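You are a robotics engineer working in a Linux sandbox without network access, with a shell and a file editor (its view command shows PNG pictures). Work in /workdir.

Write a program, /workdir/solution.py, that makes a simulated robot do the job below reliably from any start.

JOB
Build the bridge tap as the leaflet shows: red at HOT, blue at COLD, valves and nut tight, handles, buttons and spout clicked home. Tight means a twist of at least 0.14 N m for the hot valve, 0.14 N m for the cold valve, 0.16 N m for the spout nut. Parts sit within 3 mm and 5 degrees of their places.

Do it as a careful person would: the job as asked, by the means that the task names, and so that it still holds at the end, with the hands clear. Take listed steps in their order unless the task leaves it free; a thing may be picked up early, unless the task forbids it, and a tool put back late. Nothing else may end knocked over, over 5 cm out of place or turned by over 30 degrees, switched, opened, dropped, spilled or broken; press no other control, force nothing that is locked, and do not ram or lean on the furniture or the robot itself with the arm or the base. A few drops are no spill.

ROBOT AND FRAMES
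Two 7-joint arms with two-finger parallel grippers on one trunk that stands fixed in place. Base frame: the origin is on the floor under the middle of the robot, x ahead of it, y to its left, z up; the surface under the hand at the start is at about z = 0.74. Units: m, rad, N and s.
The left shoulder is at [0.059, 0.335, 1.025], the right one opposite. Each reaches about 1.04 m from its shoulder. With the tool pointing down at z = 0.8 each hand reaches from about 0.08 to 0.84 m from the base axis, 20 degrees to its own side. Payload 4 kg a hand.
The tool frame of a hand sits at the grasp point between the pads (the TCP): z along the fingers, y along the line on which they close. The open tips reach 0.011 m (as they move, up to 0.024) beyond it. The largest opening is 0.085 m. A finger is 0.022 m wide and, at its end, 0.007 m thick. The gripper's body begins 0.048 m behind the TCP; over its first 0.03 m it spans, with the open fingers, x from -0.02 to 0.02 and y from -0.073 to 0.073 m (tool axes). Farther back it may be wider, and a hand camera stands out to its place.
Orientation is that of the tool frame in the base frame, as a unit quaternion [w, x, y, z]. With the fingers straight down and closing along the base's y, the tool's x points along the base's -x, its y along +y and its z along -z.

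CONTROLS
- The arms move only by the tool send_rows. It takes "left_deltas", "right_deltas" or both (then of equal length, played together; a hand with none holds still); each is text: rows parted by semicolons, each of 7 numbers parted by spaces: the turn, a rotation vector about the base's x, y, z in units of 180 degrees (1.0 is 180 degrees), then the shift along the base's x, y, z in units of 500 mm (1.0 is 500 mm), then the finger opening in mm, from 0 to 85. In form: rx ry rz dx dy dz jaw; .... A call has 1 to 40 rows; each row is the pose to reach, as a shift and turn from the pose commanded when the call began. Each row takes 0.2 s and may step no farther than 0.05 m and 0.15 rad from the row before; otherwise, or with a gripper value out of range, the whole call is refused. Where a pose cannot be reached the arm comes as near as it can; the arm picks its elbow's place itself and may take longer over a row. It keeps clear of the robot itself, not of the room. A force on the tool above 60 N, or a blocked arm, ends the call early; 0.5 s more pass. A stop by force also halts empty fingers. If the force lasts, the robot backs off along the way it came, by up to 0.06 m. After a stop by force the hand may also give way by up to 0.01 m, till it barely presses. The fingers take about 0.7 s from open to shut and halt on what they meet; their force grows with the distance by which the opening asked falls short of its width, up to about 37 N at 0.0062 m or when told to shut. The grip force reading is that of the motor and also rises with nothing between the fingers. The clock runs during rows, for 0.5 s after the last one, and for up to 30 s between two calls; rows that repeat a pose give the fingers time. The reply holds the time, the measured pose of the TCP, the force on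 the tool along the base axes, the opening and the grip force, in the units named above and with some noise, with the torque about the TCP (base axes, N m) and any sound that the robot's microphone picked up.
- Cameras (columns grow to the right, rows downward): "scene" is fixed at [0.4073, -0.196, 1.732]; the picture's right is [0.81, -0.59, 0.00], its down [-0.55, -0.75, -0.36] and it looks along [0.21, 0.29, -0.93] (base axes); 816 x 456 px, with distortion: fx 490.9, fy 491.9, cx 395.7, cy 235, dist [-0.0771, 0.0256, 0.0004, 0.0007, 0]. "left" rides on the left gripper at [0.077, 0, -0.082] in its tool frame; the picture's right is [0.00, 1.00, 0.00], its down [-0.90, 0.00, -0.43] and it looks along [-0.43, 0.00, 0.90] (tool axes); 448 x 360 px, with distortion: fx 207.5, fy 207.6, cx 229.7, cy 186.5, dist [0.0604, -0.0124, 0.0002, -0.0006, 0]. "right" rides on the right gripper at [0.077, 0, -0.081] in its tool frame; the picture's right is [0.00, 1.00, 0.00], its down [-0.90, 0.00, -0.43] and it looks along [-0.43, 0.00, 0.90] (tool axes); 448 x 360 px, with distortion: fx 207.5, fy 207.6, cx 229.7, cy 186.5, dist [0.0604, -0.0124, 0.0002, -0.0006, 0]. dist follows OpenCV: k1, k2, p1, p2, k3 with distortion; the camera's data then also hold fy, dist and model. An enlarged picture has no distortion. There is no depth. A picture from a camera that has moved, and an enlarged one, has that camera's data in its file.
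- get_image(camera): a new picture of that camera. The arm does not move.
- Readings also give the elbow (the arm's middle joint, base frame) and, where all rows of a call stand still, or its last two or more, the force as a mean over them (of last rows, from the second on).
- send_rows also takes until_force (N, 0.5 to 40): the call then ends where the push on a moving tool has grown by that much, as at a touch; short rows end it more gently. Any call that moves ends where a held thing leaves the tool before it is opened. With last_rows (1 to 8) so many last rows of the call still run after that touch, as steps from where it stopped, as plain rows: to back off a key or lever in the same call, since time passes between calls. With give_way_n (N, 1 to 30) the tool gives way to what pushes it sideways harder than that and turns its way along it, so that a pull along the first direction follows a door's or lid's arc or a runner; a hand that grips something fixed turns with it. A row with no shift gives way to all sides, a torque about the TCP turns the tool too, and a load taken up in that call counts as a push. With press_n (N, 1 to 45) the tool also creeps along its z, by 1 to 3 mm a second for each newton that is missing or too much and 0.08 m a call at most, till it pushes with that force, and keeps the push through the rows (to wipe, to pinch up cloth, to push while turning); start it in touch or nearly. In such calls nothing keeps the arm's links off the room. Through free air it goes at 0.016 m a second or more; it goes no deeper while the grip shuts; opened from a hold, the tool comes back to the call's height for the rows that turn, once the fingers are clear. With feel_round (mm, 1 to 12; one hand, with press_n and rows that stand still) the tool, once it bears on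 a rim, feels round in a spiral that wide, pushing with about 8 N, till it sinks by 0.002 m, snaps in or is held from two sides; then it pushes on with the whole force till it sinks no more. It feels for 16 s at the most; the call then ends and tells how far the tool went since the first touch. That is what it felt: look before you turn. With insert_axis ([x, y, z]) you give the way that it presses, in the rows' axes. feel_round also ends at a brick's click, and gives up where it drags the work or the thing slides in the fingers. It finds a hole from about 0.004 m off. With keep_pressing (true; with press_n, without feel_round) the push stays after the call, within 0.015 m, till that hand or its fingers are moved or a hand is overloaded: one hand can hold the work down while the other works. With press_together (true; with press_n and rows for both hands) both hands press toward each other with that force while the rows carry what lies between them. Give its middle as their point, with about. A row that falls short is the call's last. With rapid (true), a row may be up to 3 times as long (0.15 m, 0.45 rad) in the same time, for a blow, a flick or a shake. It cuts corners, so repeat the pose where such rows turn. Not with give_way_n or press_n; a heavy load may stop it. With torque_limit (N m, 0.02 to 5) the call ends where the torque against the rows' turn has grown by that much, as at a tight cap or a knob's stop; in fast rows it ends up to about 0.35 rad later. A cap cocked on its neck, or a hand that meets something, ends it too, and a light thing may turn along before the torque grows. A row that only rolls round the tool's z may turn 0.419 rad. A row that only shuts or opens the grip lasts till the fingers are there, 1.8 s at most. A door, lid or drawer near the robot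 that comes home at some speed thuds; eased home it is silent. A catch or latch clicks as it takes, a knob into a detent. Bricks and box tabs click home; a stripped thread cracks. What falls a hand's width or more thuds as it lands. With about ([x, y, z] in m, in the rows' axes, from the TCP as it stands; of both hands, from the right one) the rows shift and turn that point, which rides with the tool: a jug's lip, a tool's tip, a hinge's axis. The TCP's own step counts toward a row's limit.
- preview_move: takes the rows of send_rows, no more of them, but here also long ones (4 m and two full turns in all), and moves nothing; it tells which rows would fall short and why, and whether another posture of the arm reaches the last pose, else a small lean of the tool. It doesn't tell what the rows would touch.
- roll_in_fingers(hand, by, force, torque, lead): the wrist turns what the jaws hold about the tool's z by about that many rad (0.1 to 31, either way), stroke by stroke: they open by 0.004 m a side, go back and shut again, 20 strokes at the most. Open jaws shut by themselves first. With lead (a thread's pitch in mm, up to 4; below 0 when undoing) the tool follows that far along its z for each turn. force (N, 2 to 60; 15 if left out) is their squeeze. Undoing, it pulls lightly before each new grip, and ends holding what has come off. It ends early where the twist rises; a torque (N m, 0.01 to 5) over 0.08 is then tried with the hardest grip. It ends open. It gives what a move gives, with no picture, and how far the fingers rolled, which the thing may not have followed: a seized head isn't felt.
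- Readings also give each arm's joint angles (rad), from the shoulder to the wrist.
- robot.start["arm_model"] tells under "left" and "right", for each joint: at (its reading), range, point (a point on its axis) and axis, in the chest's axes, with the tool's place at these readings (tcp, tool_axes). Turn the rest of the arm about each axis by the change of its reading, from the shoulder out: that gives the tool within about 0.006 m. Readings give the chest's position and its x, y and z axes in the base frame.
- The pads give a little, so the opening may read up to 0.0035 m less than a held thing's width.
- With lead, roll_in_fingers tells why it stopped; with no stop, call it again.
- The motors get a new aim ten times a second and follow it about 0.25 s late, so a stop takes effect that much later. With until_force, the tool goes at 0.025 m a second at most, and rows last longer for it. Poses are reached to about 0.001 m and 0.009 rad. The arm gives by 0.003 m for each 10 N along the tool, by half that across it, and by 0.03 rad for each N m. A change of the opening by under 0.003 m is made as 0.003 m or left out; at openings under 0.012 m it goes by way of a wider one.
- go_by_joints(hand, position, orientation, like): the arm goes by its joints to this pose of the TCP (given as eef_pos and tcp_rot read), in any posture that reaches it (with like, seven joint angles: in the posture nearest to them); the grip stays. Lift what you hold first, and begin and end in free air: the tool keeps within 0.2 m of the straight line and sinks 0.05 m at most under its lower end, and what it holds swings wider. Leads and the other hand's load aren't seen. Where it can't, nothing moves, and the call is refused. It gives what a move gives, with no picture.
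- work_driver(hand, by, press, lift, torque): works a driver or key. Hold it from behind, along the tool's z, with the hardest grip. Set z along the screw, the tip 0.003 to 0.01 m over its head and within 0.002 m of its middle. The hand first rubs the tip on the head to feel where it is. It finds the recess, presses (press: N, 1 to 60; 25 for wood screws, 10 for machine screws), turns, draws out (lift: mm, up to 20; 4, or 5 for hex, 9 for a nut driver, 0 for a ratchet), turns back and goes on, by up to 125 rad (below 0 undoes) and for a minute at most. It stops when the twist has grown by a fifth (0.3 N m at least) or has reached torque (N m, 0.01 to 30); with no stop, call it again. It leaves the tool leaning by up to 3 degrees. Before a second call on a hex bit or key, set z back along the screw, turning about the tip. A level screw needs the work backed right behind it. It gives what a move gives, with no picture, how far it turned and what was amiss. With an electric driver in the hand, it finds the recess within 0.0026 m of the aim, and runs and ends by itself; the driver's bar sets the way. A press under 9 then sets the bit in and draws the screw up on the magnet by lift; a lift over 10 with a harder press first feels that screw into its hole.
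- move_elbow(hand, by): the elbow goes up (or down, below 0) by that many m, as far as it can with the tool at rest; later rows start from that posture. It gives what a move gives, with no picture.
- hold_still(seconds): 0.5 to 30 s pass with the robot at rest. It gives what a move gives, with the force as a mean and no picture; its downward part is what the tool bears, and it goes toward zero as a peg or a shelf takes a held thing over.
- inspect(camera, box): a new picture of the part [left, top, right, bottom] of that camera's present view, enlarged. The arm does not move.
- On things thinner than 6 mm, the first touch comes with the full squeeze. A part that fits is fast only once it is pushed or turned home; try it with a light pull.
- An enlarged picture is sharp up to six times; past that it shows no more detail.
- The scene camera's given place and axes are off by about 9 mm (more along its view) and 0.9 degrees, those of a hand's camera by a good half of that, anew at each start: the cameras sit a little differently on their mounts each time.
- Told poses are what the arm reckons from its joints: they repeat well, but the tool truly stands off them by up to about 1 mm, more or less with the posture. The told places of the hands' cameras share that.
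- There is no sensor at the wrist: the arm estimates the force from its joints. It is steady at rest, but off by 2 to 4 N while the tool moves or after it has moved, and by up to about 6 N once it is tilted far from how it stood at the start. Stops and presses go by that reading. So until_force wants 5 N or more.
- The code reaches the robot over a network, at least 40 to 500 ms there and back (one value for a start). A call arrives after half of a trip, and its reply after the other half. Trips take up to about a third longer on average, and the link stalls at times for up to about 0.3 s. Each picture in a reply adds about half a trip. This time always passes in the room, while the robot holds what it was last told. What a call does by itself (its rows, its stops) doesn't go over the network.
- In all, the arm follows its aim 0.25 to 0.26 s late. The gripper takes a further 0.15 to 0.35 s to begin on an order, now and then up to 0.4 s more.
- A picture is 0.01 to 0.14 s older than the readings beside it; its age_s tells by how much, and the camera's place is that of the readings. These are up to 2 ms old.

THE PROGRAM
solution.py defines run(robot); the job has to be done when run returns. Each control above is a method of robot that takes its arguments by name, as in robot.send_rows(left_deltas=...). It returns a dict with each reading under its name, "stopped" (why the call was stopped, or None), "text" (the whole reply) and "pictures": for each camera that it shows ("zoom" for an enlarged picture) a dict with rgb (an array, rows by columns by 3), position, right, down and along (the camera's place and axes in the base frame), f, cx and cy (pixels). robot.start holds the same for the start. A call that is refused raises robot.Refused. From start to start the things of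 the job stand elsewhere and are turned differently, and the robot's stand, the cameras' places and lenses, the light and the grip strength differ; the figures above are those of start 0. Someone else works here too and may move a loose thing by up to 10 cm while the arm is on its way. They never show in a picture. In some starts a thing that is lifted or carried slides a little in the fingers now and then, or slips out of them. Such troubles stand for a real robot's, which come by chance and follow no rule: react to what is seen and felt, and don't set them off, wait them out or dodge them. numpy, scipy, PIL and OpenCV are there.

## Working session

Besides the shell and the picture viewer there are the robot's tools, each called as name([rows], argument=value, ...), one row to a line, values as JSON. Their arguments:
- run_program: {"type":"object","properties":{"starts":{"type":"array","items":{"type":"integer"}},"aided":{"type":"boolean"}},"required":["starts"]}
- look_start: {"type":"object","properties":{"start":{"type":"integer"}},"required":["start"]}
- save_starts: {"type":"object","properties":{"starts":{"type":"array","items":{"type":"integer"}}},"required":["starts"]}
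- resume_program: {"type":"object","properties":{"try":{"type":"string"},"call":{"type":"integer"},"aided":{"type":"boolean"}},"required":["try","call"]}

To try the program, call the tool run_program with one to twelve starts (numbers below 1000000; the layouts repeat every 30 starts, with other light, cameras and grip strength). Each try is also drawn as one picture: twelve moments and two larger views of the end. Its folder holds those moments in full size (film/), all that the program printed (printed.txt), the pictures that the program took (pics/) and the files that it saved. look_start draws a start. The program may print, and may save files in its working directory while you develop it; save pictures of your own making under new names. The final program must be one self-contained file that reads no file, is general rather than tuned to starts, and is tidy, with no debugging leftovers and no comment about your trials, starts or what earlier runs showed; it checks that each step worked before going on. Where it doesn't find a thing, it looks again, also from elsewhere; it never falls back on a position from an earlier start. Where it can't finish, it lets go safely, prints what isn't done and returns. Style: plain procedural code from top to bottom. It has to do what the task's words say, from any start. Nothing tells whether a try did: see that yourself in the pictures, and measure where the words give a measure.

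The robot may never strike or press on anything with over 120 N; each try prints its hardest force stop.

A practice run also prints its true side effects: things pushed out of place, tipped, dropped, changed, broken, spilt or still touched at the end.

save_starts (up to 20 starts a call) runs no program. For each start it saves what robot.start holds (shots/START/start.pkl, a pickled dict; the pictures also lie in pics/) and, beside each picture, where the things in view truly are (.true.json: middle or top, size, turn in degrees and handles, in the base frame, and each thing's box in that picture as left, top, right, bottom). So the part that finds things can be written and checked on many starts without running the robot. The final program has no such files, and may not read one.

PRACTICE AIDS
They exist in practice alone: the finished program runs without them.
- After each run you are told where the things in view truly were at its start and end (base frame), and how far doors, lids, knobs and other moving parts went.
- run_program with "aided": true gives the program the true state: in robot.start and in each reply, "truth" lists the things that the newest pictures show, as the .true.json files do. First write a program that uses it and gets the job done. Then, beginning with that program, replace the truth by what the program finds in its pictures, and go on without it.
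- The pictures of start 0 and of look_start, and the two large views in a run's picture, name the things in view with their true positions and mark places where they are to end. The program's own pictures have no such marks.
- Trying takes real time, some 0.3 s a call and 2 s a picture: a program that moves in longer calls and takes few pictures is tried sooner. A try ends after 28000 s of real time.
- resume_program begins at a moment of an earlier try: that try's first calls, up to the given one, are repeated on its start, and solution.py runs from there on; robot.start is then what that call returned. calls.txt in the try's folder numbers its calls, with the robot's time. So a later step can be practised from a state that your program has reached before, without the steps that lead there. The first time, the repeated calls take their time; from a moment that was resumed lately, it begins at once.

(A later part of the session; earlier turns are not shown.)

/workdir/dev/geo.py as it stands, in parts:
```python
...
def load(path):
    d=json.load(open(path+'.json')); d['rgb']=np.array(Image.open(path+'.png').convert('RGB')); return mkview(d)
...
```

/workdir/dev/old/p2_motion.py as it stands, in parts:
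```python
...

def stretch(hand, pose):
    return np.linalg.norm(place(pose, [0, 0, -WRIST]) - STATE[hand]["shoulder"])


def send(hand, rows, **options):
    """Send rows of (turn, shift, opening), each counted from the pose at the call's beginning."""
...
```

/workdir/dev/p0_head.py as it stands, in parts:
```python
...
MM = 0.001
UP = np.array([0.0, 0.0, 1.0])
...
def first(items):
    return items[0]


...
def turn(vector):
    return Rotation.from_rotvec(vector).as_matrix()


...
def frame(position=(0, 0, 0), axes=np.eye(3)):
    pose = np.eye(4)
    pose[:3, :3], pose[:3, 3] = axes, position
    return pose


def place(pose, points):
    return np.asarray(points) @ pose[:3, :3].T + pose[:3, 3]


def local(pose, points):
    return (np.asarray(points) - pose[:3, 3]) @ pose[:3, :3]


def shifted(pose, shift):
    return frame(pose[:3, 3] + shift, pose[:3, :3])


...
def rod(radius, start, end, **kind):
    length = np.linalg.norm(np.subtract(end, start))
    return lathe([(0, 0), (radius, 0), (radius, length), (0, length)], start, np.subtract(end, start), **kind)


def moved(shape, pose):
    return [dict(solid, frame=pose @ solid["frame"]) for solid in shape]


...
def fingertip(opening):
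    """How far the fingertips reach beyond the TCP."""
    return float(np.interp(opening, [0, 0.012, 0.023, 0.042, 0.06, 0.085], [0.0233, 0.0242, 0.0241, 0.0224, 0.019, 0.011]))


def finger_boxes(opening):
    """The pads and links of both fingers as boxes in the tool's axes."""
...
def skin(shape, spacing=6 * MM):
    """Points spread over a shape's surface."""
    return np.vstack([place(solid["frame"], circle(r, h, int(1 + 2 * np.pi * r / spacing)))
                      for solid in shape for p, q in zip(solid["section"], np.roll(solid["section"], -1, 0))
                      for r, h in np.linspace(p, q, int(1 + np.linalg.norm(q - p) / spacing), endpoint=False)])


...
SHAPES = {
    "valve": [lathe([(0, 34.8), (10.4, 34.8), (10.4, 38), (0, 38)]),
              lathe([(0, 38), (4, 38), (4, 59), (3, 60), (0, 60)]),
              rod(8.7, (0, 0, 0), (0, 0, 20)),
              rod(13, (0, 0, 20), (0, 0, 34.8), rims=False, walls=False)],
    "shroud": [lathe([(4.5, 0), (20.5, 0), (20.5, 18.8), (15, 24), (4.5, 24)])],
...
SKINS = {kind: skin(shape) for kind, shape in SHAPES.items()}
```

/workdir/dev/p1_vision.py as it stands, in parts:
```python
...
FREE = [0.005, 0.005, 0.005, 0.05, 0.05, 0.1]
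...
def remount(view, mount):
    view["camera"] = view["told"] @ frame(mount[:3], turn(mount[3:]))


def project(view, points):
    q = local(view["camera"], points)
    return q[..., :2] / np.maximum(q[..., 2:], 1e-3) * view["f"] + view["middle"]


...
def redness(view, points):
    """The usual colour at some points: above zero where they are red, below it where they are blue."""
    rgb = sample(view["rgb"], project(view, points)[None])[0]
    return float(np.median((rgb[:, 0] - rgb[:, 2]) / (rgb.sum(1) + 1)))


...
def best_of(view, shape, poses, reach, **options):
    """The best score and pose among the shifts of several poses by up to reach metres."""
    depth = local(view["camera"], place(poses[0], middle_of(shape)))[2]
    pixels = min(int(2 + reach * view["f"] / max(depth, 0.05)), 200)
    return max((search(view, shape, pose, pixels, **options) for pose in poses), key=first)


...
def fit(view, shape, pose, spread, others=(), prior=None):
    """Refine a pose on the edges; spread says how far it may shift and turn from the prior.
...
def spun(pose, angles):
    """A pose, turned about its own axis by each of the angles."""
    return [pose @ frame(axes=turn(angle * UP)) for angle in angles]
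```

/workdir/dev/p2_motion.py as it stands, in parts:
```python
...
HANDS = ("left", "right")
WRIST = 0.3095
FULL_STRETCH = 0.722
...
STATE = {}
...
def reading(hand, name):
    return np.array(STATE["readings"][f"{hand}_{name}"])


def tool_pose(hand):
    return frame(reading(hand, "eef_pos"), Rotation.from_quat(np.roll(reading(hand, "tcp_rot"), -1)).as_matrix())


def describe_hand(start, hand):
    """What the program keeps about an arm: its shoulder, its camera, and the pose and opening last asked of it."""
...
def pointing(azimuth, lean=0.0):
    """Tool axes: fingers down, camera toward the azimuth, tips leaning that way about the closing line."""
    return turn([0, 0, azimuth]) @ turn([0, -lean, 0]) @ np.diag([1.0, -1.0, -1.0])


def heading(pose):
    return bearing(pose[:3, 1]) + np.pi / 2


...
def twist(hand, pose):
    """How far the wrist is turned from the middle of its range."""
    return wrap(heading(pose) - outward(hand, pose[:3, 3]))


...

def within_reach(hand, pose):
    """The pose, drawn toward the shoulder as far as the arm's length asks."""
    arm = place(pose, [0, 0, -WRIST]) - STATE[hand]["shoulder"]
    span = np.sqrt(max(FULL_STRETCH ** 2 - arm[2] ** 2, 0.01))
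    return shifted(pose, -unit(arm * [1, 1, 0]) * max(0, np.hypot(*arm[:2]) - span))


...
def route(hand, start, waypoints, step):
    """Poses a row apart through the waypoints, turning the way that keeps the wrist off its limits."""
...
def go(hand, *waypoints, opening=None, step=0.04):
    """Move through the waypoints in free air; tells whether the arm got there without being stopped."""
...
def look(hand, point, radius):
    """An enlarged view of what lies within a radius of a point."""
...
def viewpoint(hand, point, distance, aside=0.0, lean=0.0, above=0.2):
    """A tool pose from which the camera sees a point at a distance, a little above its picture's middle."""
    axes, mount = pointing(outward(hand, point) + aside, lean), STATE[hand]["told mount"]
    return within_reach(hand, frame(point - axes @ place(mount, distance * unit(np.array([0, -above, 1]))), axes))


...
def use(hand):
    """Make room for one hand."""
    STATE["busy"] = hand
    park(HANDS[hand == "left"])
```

View /workdir/pics/a.png

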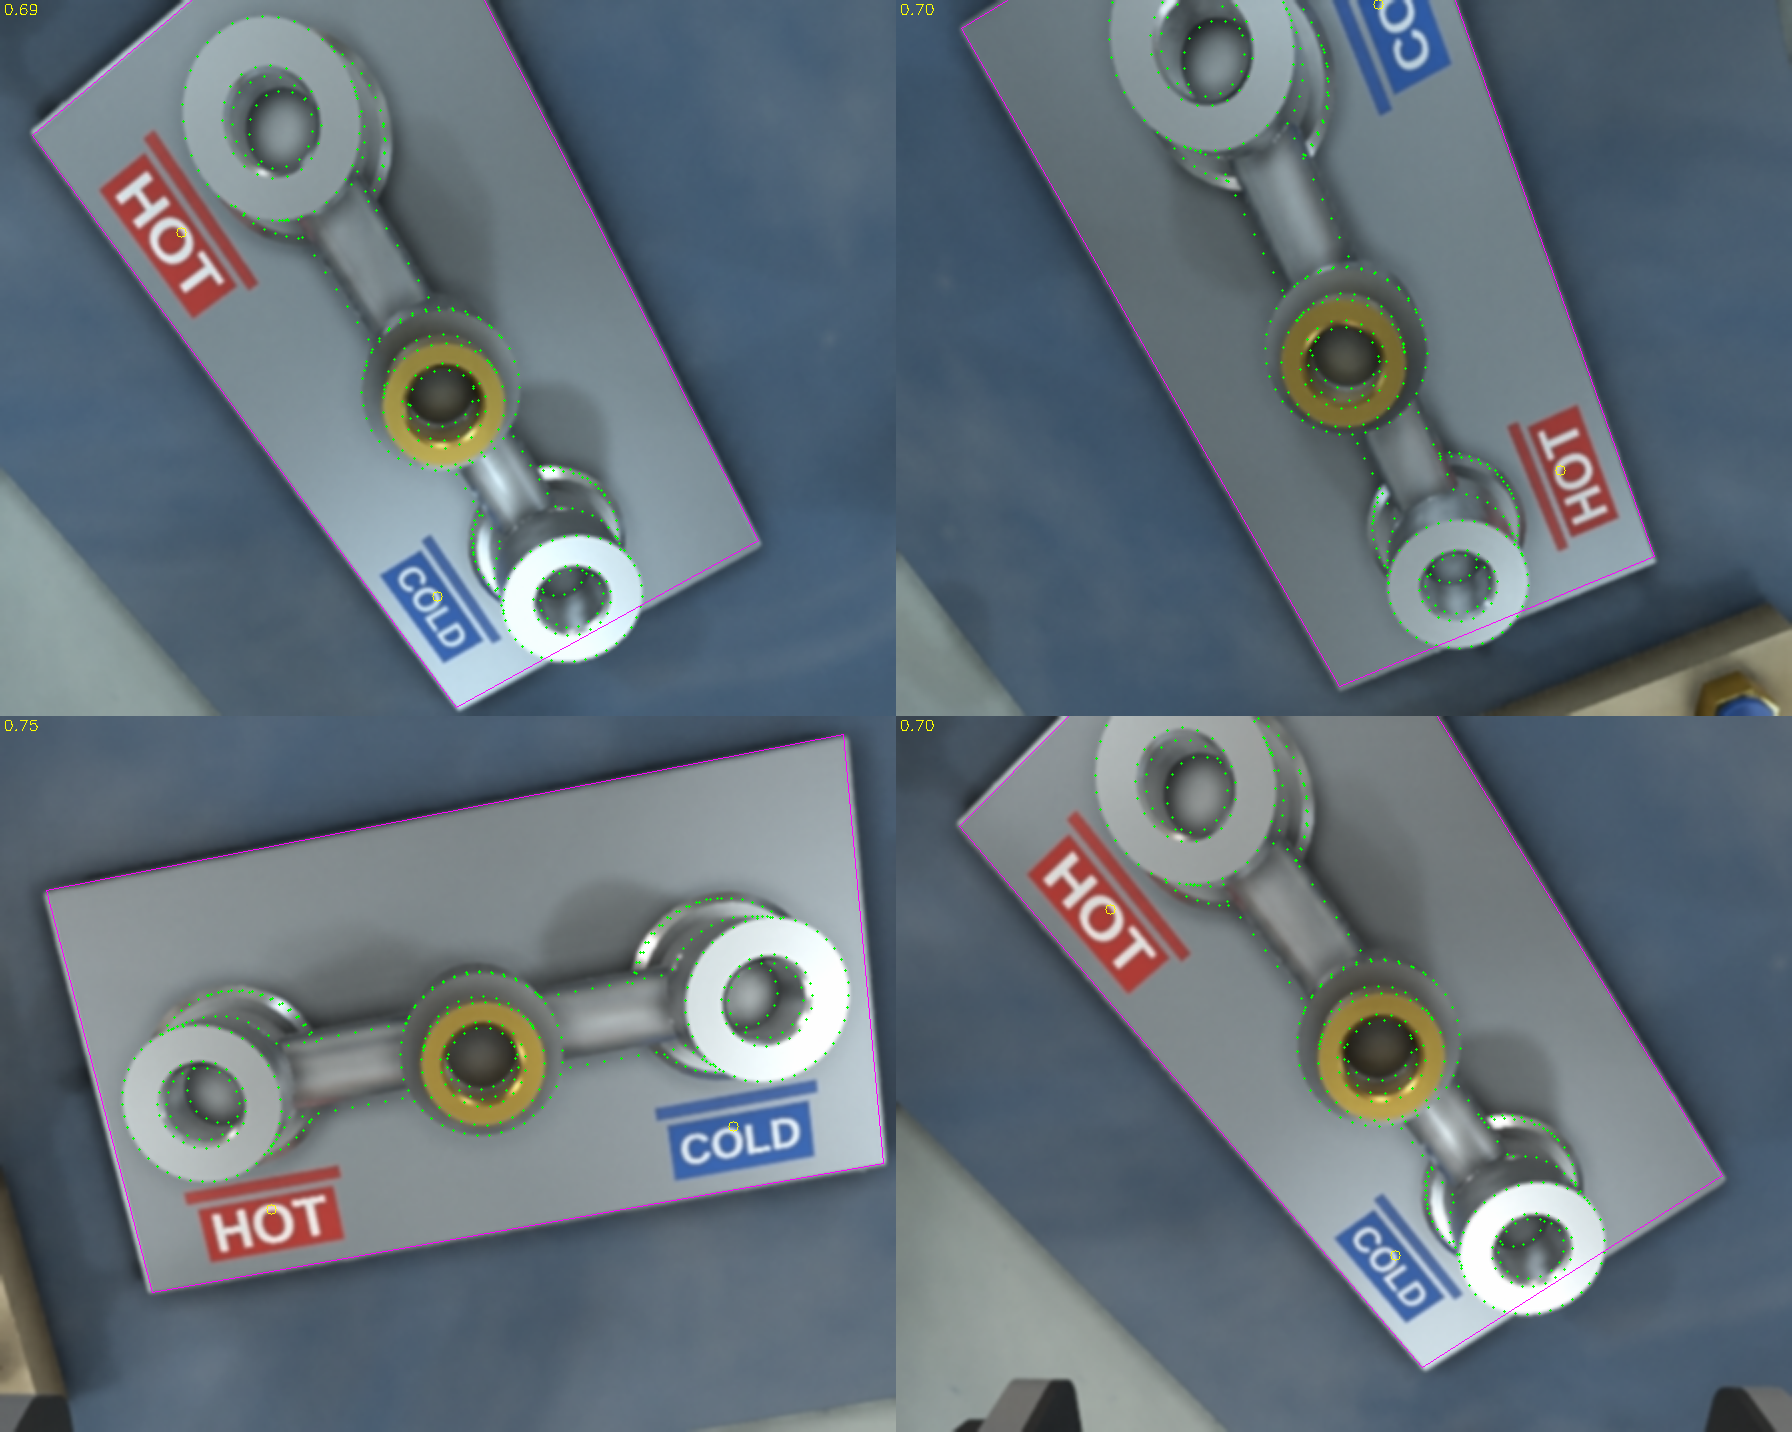

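```bash
cd /workdir; grep -n -A7 "torque grew" runs/013_start3/printed.txt | grep -v "'stopped'" | cut -c1-210 | head -60; grep -n "torque -\|torque 0" runs/013_start4/printed.txt | head -30
```

```text
26-stroke 6 #67 148.2 left [0.6647, 0.076, 0.8417] F [0.4, 0.0, 1.7] T [-0.11, 0.09, 0.23] w 0.024 q [ 0.69  1.1   0.85  0.89 -0.74  1.4  -1.59]
27-      truth [('hot valve', [0.665, 0.075, 0.823], -88.0, 0), ('tap body', [0.665, 0.0, 0.792], -90.0, 0)]
28-    torque 0.89 -0.2 1.531
29-      truth [('hot valve', [0.665, 0.075, 0.823], -88.0, 0), ('tap body', [0.665, 0.0, 0.792], -90.0, 0)]
30-screwed True
31-   after #71 score 0.00 quality 0.00 [0.6647 0.0753 0.7935] tilt [0. 0.] yaw -0.1
32-      truth [('hot valve', [0.665, 0.075, 0.823], -88.0, 0)]
--
59-stroke 6 #122 263.9 right [0.664, -0.0739, 0.8414] F [0.6, 0.1, -0.4] T [-0.09, 0.09, 0.05] w 0.024 q [ 0.14  1.14 -0.83  0.84  0.75  1.39  1.6 ]
60-      truth [('cold valve', [0.665, -0.075, 0.823], -103.0, 0), ('tap body', [0.665, 0.0, 0.792], -90.0, 0)]
61-    torque 0.63 0.14 2.336
62-      truth [('cold valve', [0.665, -0.075, 0.823], -103.0, 0), ('tap body', [0.665, 0.0, 0.792], -90.0, 0)]
63-screwed True
64-   after #126 score 0.00 quality 0.00 [ 0.6644 -0.0738  0.7935] tilt [0. 0.] yaw -0.1
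65-      truth [('cold valve', [0.665, -0.075, 0.823], -103.0, 0)]
--
133-stroke 4 #240 453.6 right [0.6647, 0.0005, 0.853] F [-1.1, -1.2, 0.4] T [-0.21, 0.16, -0.12] w 0.0408 q [ 0.55  1.12  0.22  0.61 -0.2   1.43  0.09]
134-      truth [('spout nut', [0.665, 0.001, 0.833], -65.0, 0), ('tap body', [0.665, 0.001, 0.792], -90.0, 0)]
135-    torque 0.26 0.01 0.503
136-    torque 0.2 0.01 0.481
137-    torque 0.2 0.01 0.456
138-    torque 0.19 0.01 0.429
139-    torque 0.27 0.01 0.403
--
142-stroke 5 #251 465.7 right [0.6638, 0.0012, 0.8523] F [-1.3, 0.1, -1.2] T [-0.03, 0.03, -0.17] w 0.0408 q [ 0.36  1.17 -0.59  0.59  0.54  1.47  1.87]
143-      truth [('spout nut', [0.665, 0.001, 0.833], -59.0, 0), ('tap body', [0.665, 0.001, 0.792], -90.0, 0)]
144-    torque 0.16 -0.01 2.539
145-    torque 0.24 -0.01 2.511
146-    torque 0.29 -0.01 2.486
147-    torque 0.22 -0.01 2.463
148-    torque 0.25 -0.01 2.444
--
151-stroke 6 #261 475.7 right [0.6638, 0.0022, 0.8518] F [0.0, -2.6, 0.1] T [-0.06, -0.06, 0.04] w 0.0408 q [ 0.45  1.13 -0.22  0.59  0.2   1.44  1.49]
152-      truth [('spout nut', [0.665, 0.001, 0.833], -63.0, 0), ('tap body', [0.665, 0.001, 0.792], -90.0, 0)]
153-    torque 0.44 0.04 2.048
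154-    torque 0.46 0.04 2.027
155-    torque 0.36 0.04 2.003
156-    torque 0.33 0.04 1.975
157-    torque 0.33 0.04 1.951
--
160-stroke 7 #272 486.4 right [0.6644, 0.0008, 0.8517] F [0.0, -0.2, -0.9] T [-0.17, 0.16, -0.35] w 0.0408 q [ 0.42  1.14 -0.33  0.59  0.3   1.44  1.89]
161-      truth [('spout nut', [0.665, 0.001, 0.833], -65.0, 0), ('tap body', [0.665, 0.001, 0.792], -90.0, 0)]
162-    torque 0.2 -0.12 2.488
163-    torque 0.27 -0.12 2.469
164-    torque 0.33 -0.12 2.439
165-    torque 0.47 -0.12 2.418
166-      truth [('spout nut', [0.665, 0.001, 0.833], -69.0, 0), ('tap body', [0.665, 0.001, 0.792], -90.0, 0)]
28:    torque 0.64 0.02 1.33
61:    torque 0.75 0.17 2.347
130:    torque 0.29 0.26 0.415
131:    torque 0.42 0.26 0.389
132:    torque 0.45 0.26 0.362
133:    torque 0.49 0.26 0.336
134:    torque 0.5 0.26 0.313
135:    torque 0.5 0.26 0.287
139:    torque 0.35 0.1 2.551
140:    torque 0.43 0.1 2.528
141:    torque 0.4 0.1 2.509
142:    torque 0.42 0.1 2.484
143:    torque 0.44 0.1 2.458
144:    torque 0.49 0.1 2.431
148:    torque 0.47 0.12 2.515
149:    torque 0.44 0.12 2.488
150:    torque 0.38 0.12 2.461
151:    torque 0.37 0.12 2.435
152:    torque 0.37 0.12 2.411
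153:    torque 0.36 0.12 2.384
157:    torque 0.39 0.01 2.564
158:    torque 0.38 0.01 2.547
159:    torque 0.41 0.01 2.522
160:    torque 0.4 0.01 2.494
161:    torque 0.43 0.01 2.469
162:    torque 0.49 0.01 2.444
```

```bash
cd /workdir; cat > dev/p3_tap.py <<'E'


# ---------------------------------------------------------------- the tap's body and the cameras' mounts

# The tap's axes: the origin lies under the boss, y runs along the bridge, and x points away from the labels.
SPAN = 75 * MM
BOSS_TOP = (0, 0, 83 * MM)
PLATE_TOP = 6 * MM
TABLE = 0.74
BODY = SHAPES["boss"] + moved(SHAPES["column"], frame((0, SPAN, 0))) + moved(SHAPES["column"], frame((0, -SPAN, 0)))
BODY_SKIN = np.vstack([skin(BODY + [rod(10.5, (0, -54, 48), (0, 54, 48)), rod(21, (0, 0, 36), (0, 0, 60)),
                                    rod(26, (0, 75, 6), (0, 75, 11)), rod(26, (0, -75, 6), (0, -75, 11))]),
                       np.mgrid[-65:66:10, -120:121:10, 6:7].reshape(3, -1).T * MM])
LABEL = np.mgrid[-57:-38:3, -18:19:3, 6:7].reshape(3, -1).T * MM


def adjust(matches, mount, tap, height_spread):
    """The camera mount and body pose that best explain the edges matched in several views."""
    def body(x):
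        return frame(tap[:3, 3] + x[6:9], turn(x[9] * UP) @ tap[:3, :3])

    def misfit(x):
        errors = [x[:3] / 0.007, x[3:6] / 0.008, [x[8] / height_spread]]
        for view, points, uv, across in matches:
            remount(view, x[:6])
            errors.append(((project(view, place(body(x), points)) - uv) * across).sum(1) * 3 / np.sqrt(len(uv)))
        return np.concatenate(errors)

    x = least_squares(misfit, np.r_[mount, np.zeros(4)], x_scale=MM).x
    return x[:6], body(x)


def measure_body(hand):
    """Look at the bare body from around; gives the matched edges, the camera's mount and the body's pose."""
    tap, mount, views = STATE["tap"], STATE[hand]["mount"], []
    top = place(tap, BOSS_TOP)
    sense = np.sign(twist(hand, tool_pose(hand))) or 1
    for aside, lean, distance, above in ((1.5, 0, 0.21, 0.3), (0.7, 0.2, 0.28, 0.1), (-0.1, 0.6, 0.21, 0.1),
                                         (-1.5, 0, 0.21, 0.3), (-0.4, 0.05, 0.2, 0.2)):
        go(hand, viewpoint(hand, top, distance, sense * aside, lean, above))
        views.append(look(hand, top, 0.09))
    for reach, heights in ((0.035, np.arange(-0.024, 0.025, 0.004)), (0.004, [0]), (0.002, [0])):
        matches = []
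        for view in views:
            remount(view, mount)
            pose = best_of(view, BODY, [shifted(tap, height * UP) for height in heights], reach)[1]
            quality, _, match = fit(view, BODY, pose, FREE)
            matches += [match] if quality > 0.4 else []
        if len(matches) < 4:
            return None
        mount, tap = adjust(matches, mount, tap, 0.05)
    return matches, mount, tap


def calibrate():
    """Find how both hand cameras really sit, with the body as the gauge."""
    results = {}
    for hand in sorted(HANDS, key=lambda hand: hand != STATE["busy"]):
        use(hand)
        results[hand] = measure_body(hand)
        if not results[hand]:
            return False
        _, STATE[hand]["mount"], STATE["tap"] = results[hand]
    height = np.mean([tap[2, 3] for _, _, tap in results.values()])
    for hand, (matches, mount, tap) in results.items():
        STATE[hand]["mount"], STATE["tap"] = adjust(matches, mount, shifted(tap, (height - tap[2, 3]) * UP), 1e-5)
    return True


def read_labels(view, pose):
    """Turn the tap's axes to its labels and note which column is HOT; tells whether the labels show."""
    colours = {(angle, y): redness(view, place(spun(pose, [angle])[0], LABEL + [0, y, 0]))
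               for angle in (0, np.pi) for y in (SPAN, -SPAN)}
    angle, y = max(colours, key=colours.get)
    STATE["tap"] = spun(pose, [angle])[0]
    STATE["sites"] = {"red": (0, y, 0), "blue": (0, -y, 0), None: (0, 0, 0)}
    return colours[angle, y] > 0.12 and colours[angle, -y] < -0.1
E
cat > dev/p4_plan.py <<'E'


# ---------------------------------------------------------------- the parts, and room for the hands

def in_metres(**sizes):
    return {name: np.multiply(size, MM) for name, size in sizes.items()}


# width: between the pads. Above a part's own foot: floor, the lowest that the fingers may go, and sunk, the
# top of its holder. Its foot above the body's: stored; entry, where it first meets the tap; rest, where it
# comes to lie; seat, where it is home.
KINDS = {
    "valve": in_metres(width=(20, 29), floor=24, sunk=20, stored=2, entry=62, rest=49, seat=42),
    "shroud": in_metres(width=(37, 43), floor=5, sunk=0, stored=0, entry=102, rest=62, seat=62),
    "ring": in_metres(width=(38, 44), floor=1.8, sunk=0, stored=0, entry=83, rest=66, seat=66),
    "nut": in_metres(width=(37, 43), floor=4, sunk=0, stored=0, entry=83, rest=79.5, seat=74),
    "handle": in_metres(width=(20, 26), floor=17.5, sunk=0, stored=0, entry=102, rest=89.5, seat=88),
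    "button": in_metres(width=(18, 24), floor=7.8, sunk=6, stored=16, entry=114, rest=109.5, seat=108),
    "spout": in_metres(width=(14, 21), floor=41, sunk=31, stored=0, entry=90, rest=61, seat=59),
}
LEAFLET = [("valve", "red"), ("valve", "blue"), ("shroud", "blue"), ("shroud", "red"), ("ring", None), ("nut", None),
           ("handle", "blue"), ("handle", "red"), ("button", "blue"), ("button", "red"), ("spout", None)]
COLOURED = ("valve", "handle", "button")
SYMMETRY = {"handle": np.pi / 2, "spout": 2 * np.pi}
# The gripper's body, its neck, its camera and the wrist, in the tool's axes.
HAND_BOXES = [np.array([[-0.02, -0.073, -0.078], [0.02, 0.073, -0.048]]),
              np.array([[-0.042, -0.045, -0.16], [0.042, 0.045, -0.078]]),
              np.array([[0.04, -0.03, -0.125], [0.105, 0.03, -0.066]]),
              np.array([[-0.055, -0.055, -0.36], [0.055, 0.055, -0.16]])]
LEANS = np.r_[0:0.3:0.06, 0.3:1.6:0.1]
AZIMUTHS = np.arange(24) * np.pi / 12


def on_tap(part, height):
    """The pose of a part at its site; the spout reaches out over the labels."""
    foot = STATE["sites"][part["side"]] + KINDS[part["kind"]][height] * UP
    return STATE["tap"] @ frame(foot, turn(np.pi * (part["kind"] == "spout") * UP))


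def built_at(side):
    """The shape and pose of what stands at one of the tap's three sites so far, the topmost part first."""
    site, shape = STATE["tap"] @ frame(STATE["sites"][side]), SHAPES["column" if side else "boss"]
    for part in STATE["parts"]:
        if part["fitted"] and part["side"] == side:
            shape = moved(SHAPES[part["kind"]], np.linalg.inv(site) @ on_tap(part, "seat")) + shape
    return shape, site


def holder(kind, pose):
    """The wood round an upright part, where it is of a kind that is kept in a holder."""
    sunk = KINDS[kind]["sunk"] / MM
    return [([rod(24, (0, 0, -KINDS[kind]["stored"] / MM), (0, 0, sunk))], pose)] if sunk and pose[2, 2] > 0.99 else []


def obstacles(but=None):
    """Points on all that stands on the board."""
    clouds = [place(STATE["tap"], BODY_SKIN)] + STATE["fixtures"]
    for part in STATE["parts"]:
        pose = on_tap(part, "seat") if part["fitted"] else part["pose"]
        if pose is not None and part is not but:
            clouds.append(place(pose, SKINS[part["kind"]]))
    return np.vstack(clouds)


def hand_boxes(opening):
    return np.array(finger_boxes(opening) + HAND_BOXES)


def lowest(pose, boxes):
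    return (place(pose, boxes.mean(1))[:, 2] - (boxes[:, 1] - boxes[:, 0]) / 2 @ np.abs(pose[2, :3])).min()


def gap(pose, boxes, points):
    """The smallest distance between the points and boxes that ride with the tool."""
    q = local(pose, points)
    q = q[np.all((q > boxes.min((0, 1)) - 0.02) & (q < boxes.max((0, 1)) + 0.02), axis=1), None]
    return np.linalg.norm(np.maximum(np.maximum(boxes[:, 0] - q, q - boxes[:, 1]), 0), axis=-1).min(initial=0.02)


def travel(hand, pose, opening=None, step=0.04, load=None):
    """Go up, across above whatever stands on the way, and down to a pose."""
    start, points = STATE[hand]["aim"], obstacles(load)
    boxes = np.vstack([hand_boxes(width) for width in {float(reading(hand, "grip_width")), opening or 0.0}])
    if load:
        cloud = place(load["held"], SKINS[load["kind"]])
        boxes = np.vstack([boxes, [[cloud.min(0), cloud.max(0)]]])
    for height in min(start[2, 3], pose[2, 3]) + np.arange(0, 0.25, 0.012):
        ends = [within_reach(hand, shifted(p, (height - p[2, 3]) * UP)) if p[2, 3] < height else p for p in (start, pose)]
        if all(gap(p, boxes, points) > 0.013 and lowest(p, boxes) > STATE["tap"][2, 3] + 0.013
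               for p in ends[:1] + route(hand, ends[0], ends[1:], 0.02)):
            break
    return go(hand, *ends, pose, opening=opening, step=step)


def open_width(kind):
    return KINDS[kind]["width"][1] + 0.012


def grip_frame(kind, azimuth, lean):
    """The tool's pose for holding a part, in the part's axes: the fingers' lowest edge is at its floor."""
    axes = pointing(azimuth, lean)
    ahead = np.interp(lean, [0, 0.6, np.pi / 2], [-0.011, -0.002, 0.005])
    edge = turn(azimuth * UP) @ [ahead, 0, KINDS[kind]["floor"]]
    return frame(edge + 0.011 * axes[:, 0] - fingertip(KINDS[kind]["width"].mean()) * axes[:, 2], axes)


def standoff(kind, grip):
    """How far the tool has to back away from a grip for the fingers to be well clear of the part."""
    q = local(grip, SKINS[kind])
    return 0.042 - q[(np.abs(q[:, 0]) < 0.02) & (np.abs(q[:, 1]) < 0.04), 2].min()


def strain(hand, pose):
    """How awkward a pose is for an arm, with room to lift from it; infinite where it is out of reach."""
    turned_by, span = abs(twist(hand, pose)), stretch(hand, shifted(pose, 0.03 * UP))
    if span > FULL_STRETCH or turned_by > 2.7:
        return np.inf
    return 0.1 * turned_by + (2 - 2 * abs(pose[2, 2])) * turned_by ** 2 * 0.2 + 2 * max(span - 0.68, 0) + max(turned_by - 2.1, 0)


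def crowding(kind, pose, points, ground):
    """How close the open hand comes to anything at a pose; infinite where it would touch."""
    boxes = hand_boxes(open_width(kind))
    bottom = lowest(pose, boxes)
    if bottom < ground + MM or lowest(pose, boxes[2:3]) < ground + 0.008 or lowest(pose, boxes[5:]) < ground + 0.008:
        return np.inf
    points = points[points[:, 2] > bottom]
    room = min(gap(pose, boxes[:6], points), gap(pose, boxes[6:], points) / 2)
    return np.inf if room < 1.5 * MM else 200 * max(0.005 - room, 0)


def best_delivery(hand, part, grip, points):
    """The least cost, and the turn of the part about its axis, with which the hand can set it in."""
    kind, rest = part["kind"], on_tap(part, "rest")
    spins = np.arange(0, 6, SYMMETRY[kind]) if kind in SYMMETRY else AZIMUTHS
    drop = (KINDS[kind]["entry"] - KINDS[kind]["rest"] - 0.018) * UP
    best = np.inf, 0.0
    for cost, spin in sorted((strain(hand, shifted(pose @ grip, drop)), spin) for spin, pose in zip(spins, spun(rest, spins))):
        if cost < best[0]:
            best = min(best, (cost + crowding(kind, spun(rest, [spin])[0] @ grip, points, STATE["tap"][2, 3]), spin))
    return best


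def plan_grasp(part):
    """The hand and the grip that best take a part and bring it to its place, or None."""
    kind, pose, others = part["kind"], part["pose"], obstacles(part)
    own = place(pose, SKINS[kind])
    points, ground = np.vstack([others, own]), min(own[:, 2].min(), STATE["tap"][2, 3])
    options = []
    for lean in LEANS:
        for azimuth in AZIMUTHS:
            grip = grip_frame(kind, azimuth, lean)
            grasp = pose @ grip
            slant = 3 * max(lean, np.arccos(np.clip(-grasp[2, 2], -1, 1))) + 5 * abs(grasp[2, 1])
            options += [(slant + strain(hand, grasp), hand, grip) for hand in HANDS if abs(grasp[2, 1]) < 0.4]
    best = np.inf, None
    for cost, hand, grip in sorted(options, key=first):
        if cost < best[0]:
            cost += crowding(kind, pose @ grip, points, ground)
        if cost < best[0]:
            best = min(best, (cost + best_delivery(hand, part, grip, others)[0], (hand, grip)), key=first)
    return best[1]
E
python3 - <<'E'
s=open('/workdir/dev/p2_motion.py').read()
s=s.replace('''def within_reach(''','''def stretch(hand, pose):
    return np.linalg.norm(place(pose, [0, 0, -WRIST]) - STATE[hand]["shoulder"])


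def within_reach(''')
open('/workdir/dev/p2_motion.py','w').write(s)
E
cat > dev/t8.py <<'E'
exec(open('/workdir/dev/dv.py').read())
st=pickle.load(open('/workdir/shots/0/start.pkl','rb'))
STATE.update(readings=dict(st),busy='left',fixtures=[],tap=frame([.665,0,.751]),sites={'red':(0,.075,0),'blue':(0,-.075,0),None:(0,0,0)})
for h in HANDS: STATE[h]=describe_hand(st,h)
where = {("valve", "red"): (0.66, 0.18, 0), ("valve", "blue"): (0.595, 0.18, 0), ("shroud", "red"): (0.675, 0.27, 0), ("shroud", "blue"): (0.595, 0.27, 0),
 ("ring", None): (0.755, 0.27, 0), ("nut", None): (0.57, -0.185, 0), ("handle", "red"): (0.595, -0.28, 0), ("handle", "blue"): (0.695, -0.28, 0.35),
 ("button", "red"): (0.765, 0.18, 0), ("button", "blue"): (0.715, 0.18, 0), ("spout", None): (0.82, -0.129, np.pi / 2)}
STATE['parts']=[dict(kind=k,side=s,fitted=False,pose=frame([*where[k,s][:2],.751+KINDS[k]['stored']],turn(where[k,s][2]*UP))) for k,s in LEAFLET]
for p in STATE['parts']:
    STATE['fixtures']+=[place(pose,skin(sh)) for sh,pose in holder(p['kind'],p['pose'])]
if __name__=='__main__':
  print(len(obstacles()))
  for p in STATE['parts']:
    t=time.time(); hand,grip=plan_grasp(p); g=p['pose']@grip; c,spin=best_delivery(hand,p,grip,obstacles(p)); dl=spun(on_tap(p,'rest'),[spin])[0]@grip
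    print(p['kind'],p['side'],hand,'lean %.2f heading %.2f twist %.2f -> heading %.2f twist %.2f cost %.2f standoff %.3f'%(np.arccos(-grip[2,2]),heading(g),twist(hand,g),heading(dl),twist(hand,dl),c,standoff(p['kind'],grip)),g[:3,3],dl[:3,3],'%.2fs'%(time.time()-t))
    p['fitted']=True
E
python3 dev/t8.py
```

```text
6161
valve red left lean 0.00 heading -0.26 twist -0.01 -> heading -0.52 twist -0.12 cost 0.01 standoff 0.054 [0.66  0.18  0.801] [0.665 0.075 0.848] 0.03s
valve blue left lean 0.12 heading -0.26 twist 0.02 -> heading -0.52 twist 0.07 cost 0.07 standoff 0.053 [0.5939 0.1803 0.8021] [ 0.664  -0.0744  0.8491] 0.07s
shroud blue left lean 0.12 heading 0.00 twist 0.12 -> heading -0.52 twist 0.07 cost 0.08 standoff 0.039 [0.594  0.27   0.7797] [ 0.6641 -0.0745  0.8417] 0.08s
shroud red left lean 0.00 heading 0.00 twist 0.11 -> heading -0.52 twist -0.12 cost 0.02 standoff 0.038 [0.675  0.27   0.7786] [0.665  0.075  0.8406] 0.03s
ring None left lean 0.00 heading 0.00 twist 0.09 -> heading -0.52 twist -0.02 cost 0.06 standoff 0.026 [0.755  0.27   0.7753] [0.665  0.     0.8413] 0.04s
nut None right lean 0.00 heading 0.26 twist -0.03 -> heading 0.52 twist 0.02 cost 0.06 standoff 0.031 [ 0.57   -0.185   0.7776] [0.665  0.     0.8571] 0.03s
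handle blue right lean 0.00 heading 0.09 twist 0.00 -> heading -0.26 twist -0.67 cost 0.08 standoff 0.026 [ 0.695  -0.28    0.7926] [ 0.665  -0.075   0.8821] 0.03s
handle red right lean 0.12 heading 0.52 twist 0.42 -> heading 0.52 twist -0.07 cost 0.08 standoff 0.027 [ 0.594  -0.2806  0.7937] [0.664  0.0744 0.8832] 0.05s
button blue left lean 0.12 heading -0.26 twist -0.03 -> heading -0.52 twist 0.07 cost 0.09 standoff 0.026 [0.7139 0.1803 0.8001] [ 0.664  -0.0744  0.8936] 0.07s
button red left lean 0.06 heading -0.26 twist -0.05 -> heading -0.52 twist -0.12 cost 0.01 standoff 0.026 [0.7645 0.1801 0.7995] [0.6645 0.0753 0.893 ] 0.03s
spout None right lean 0.70 heading 0.26 twist -0.00 -> heading 1.83 twist 1.34 cost 0.31 standoff 0.063 [ 0.8119 -0.1312  0.8176] [ 0.6672 -0.0081  0.8786] 0.05s
```

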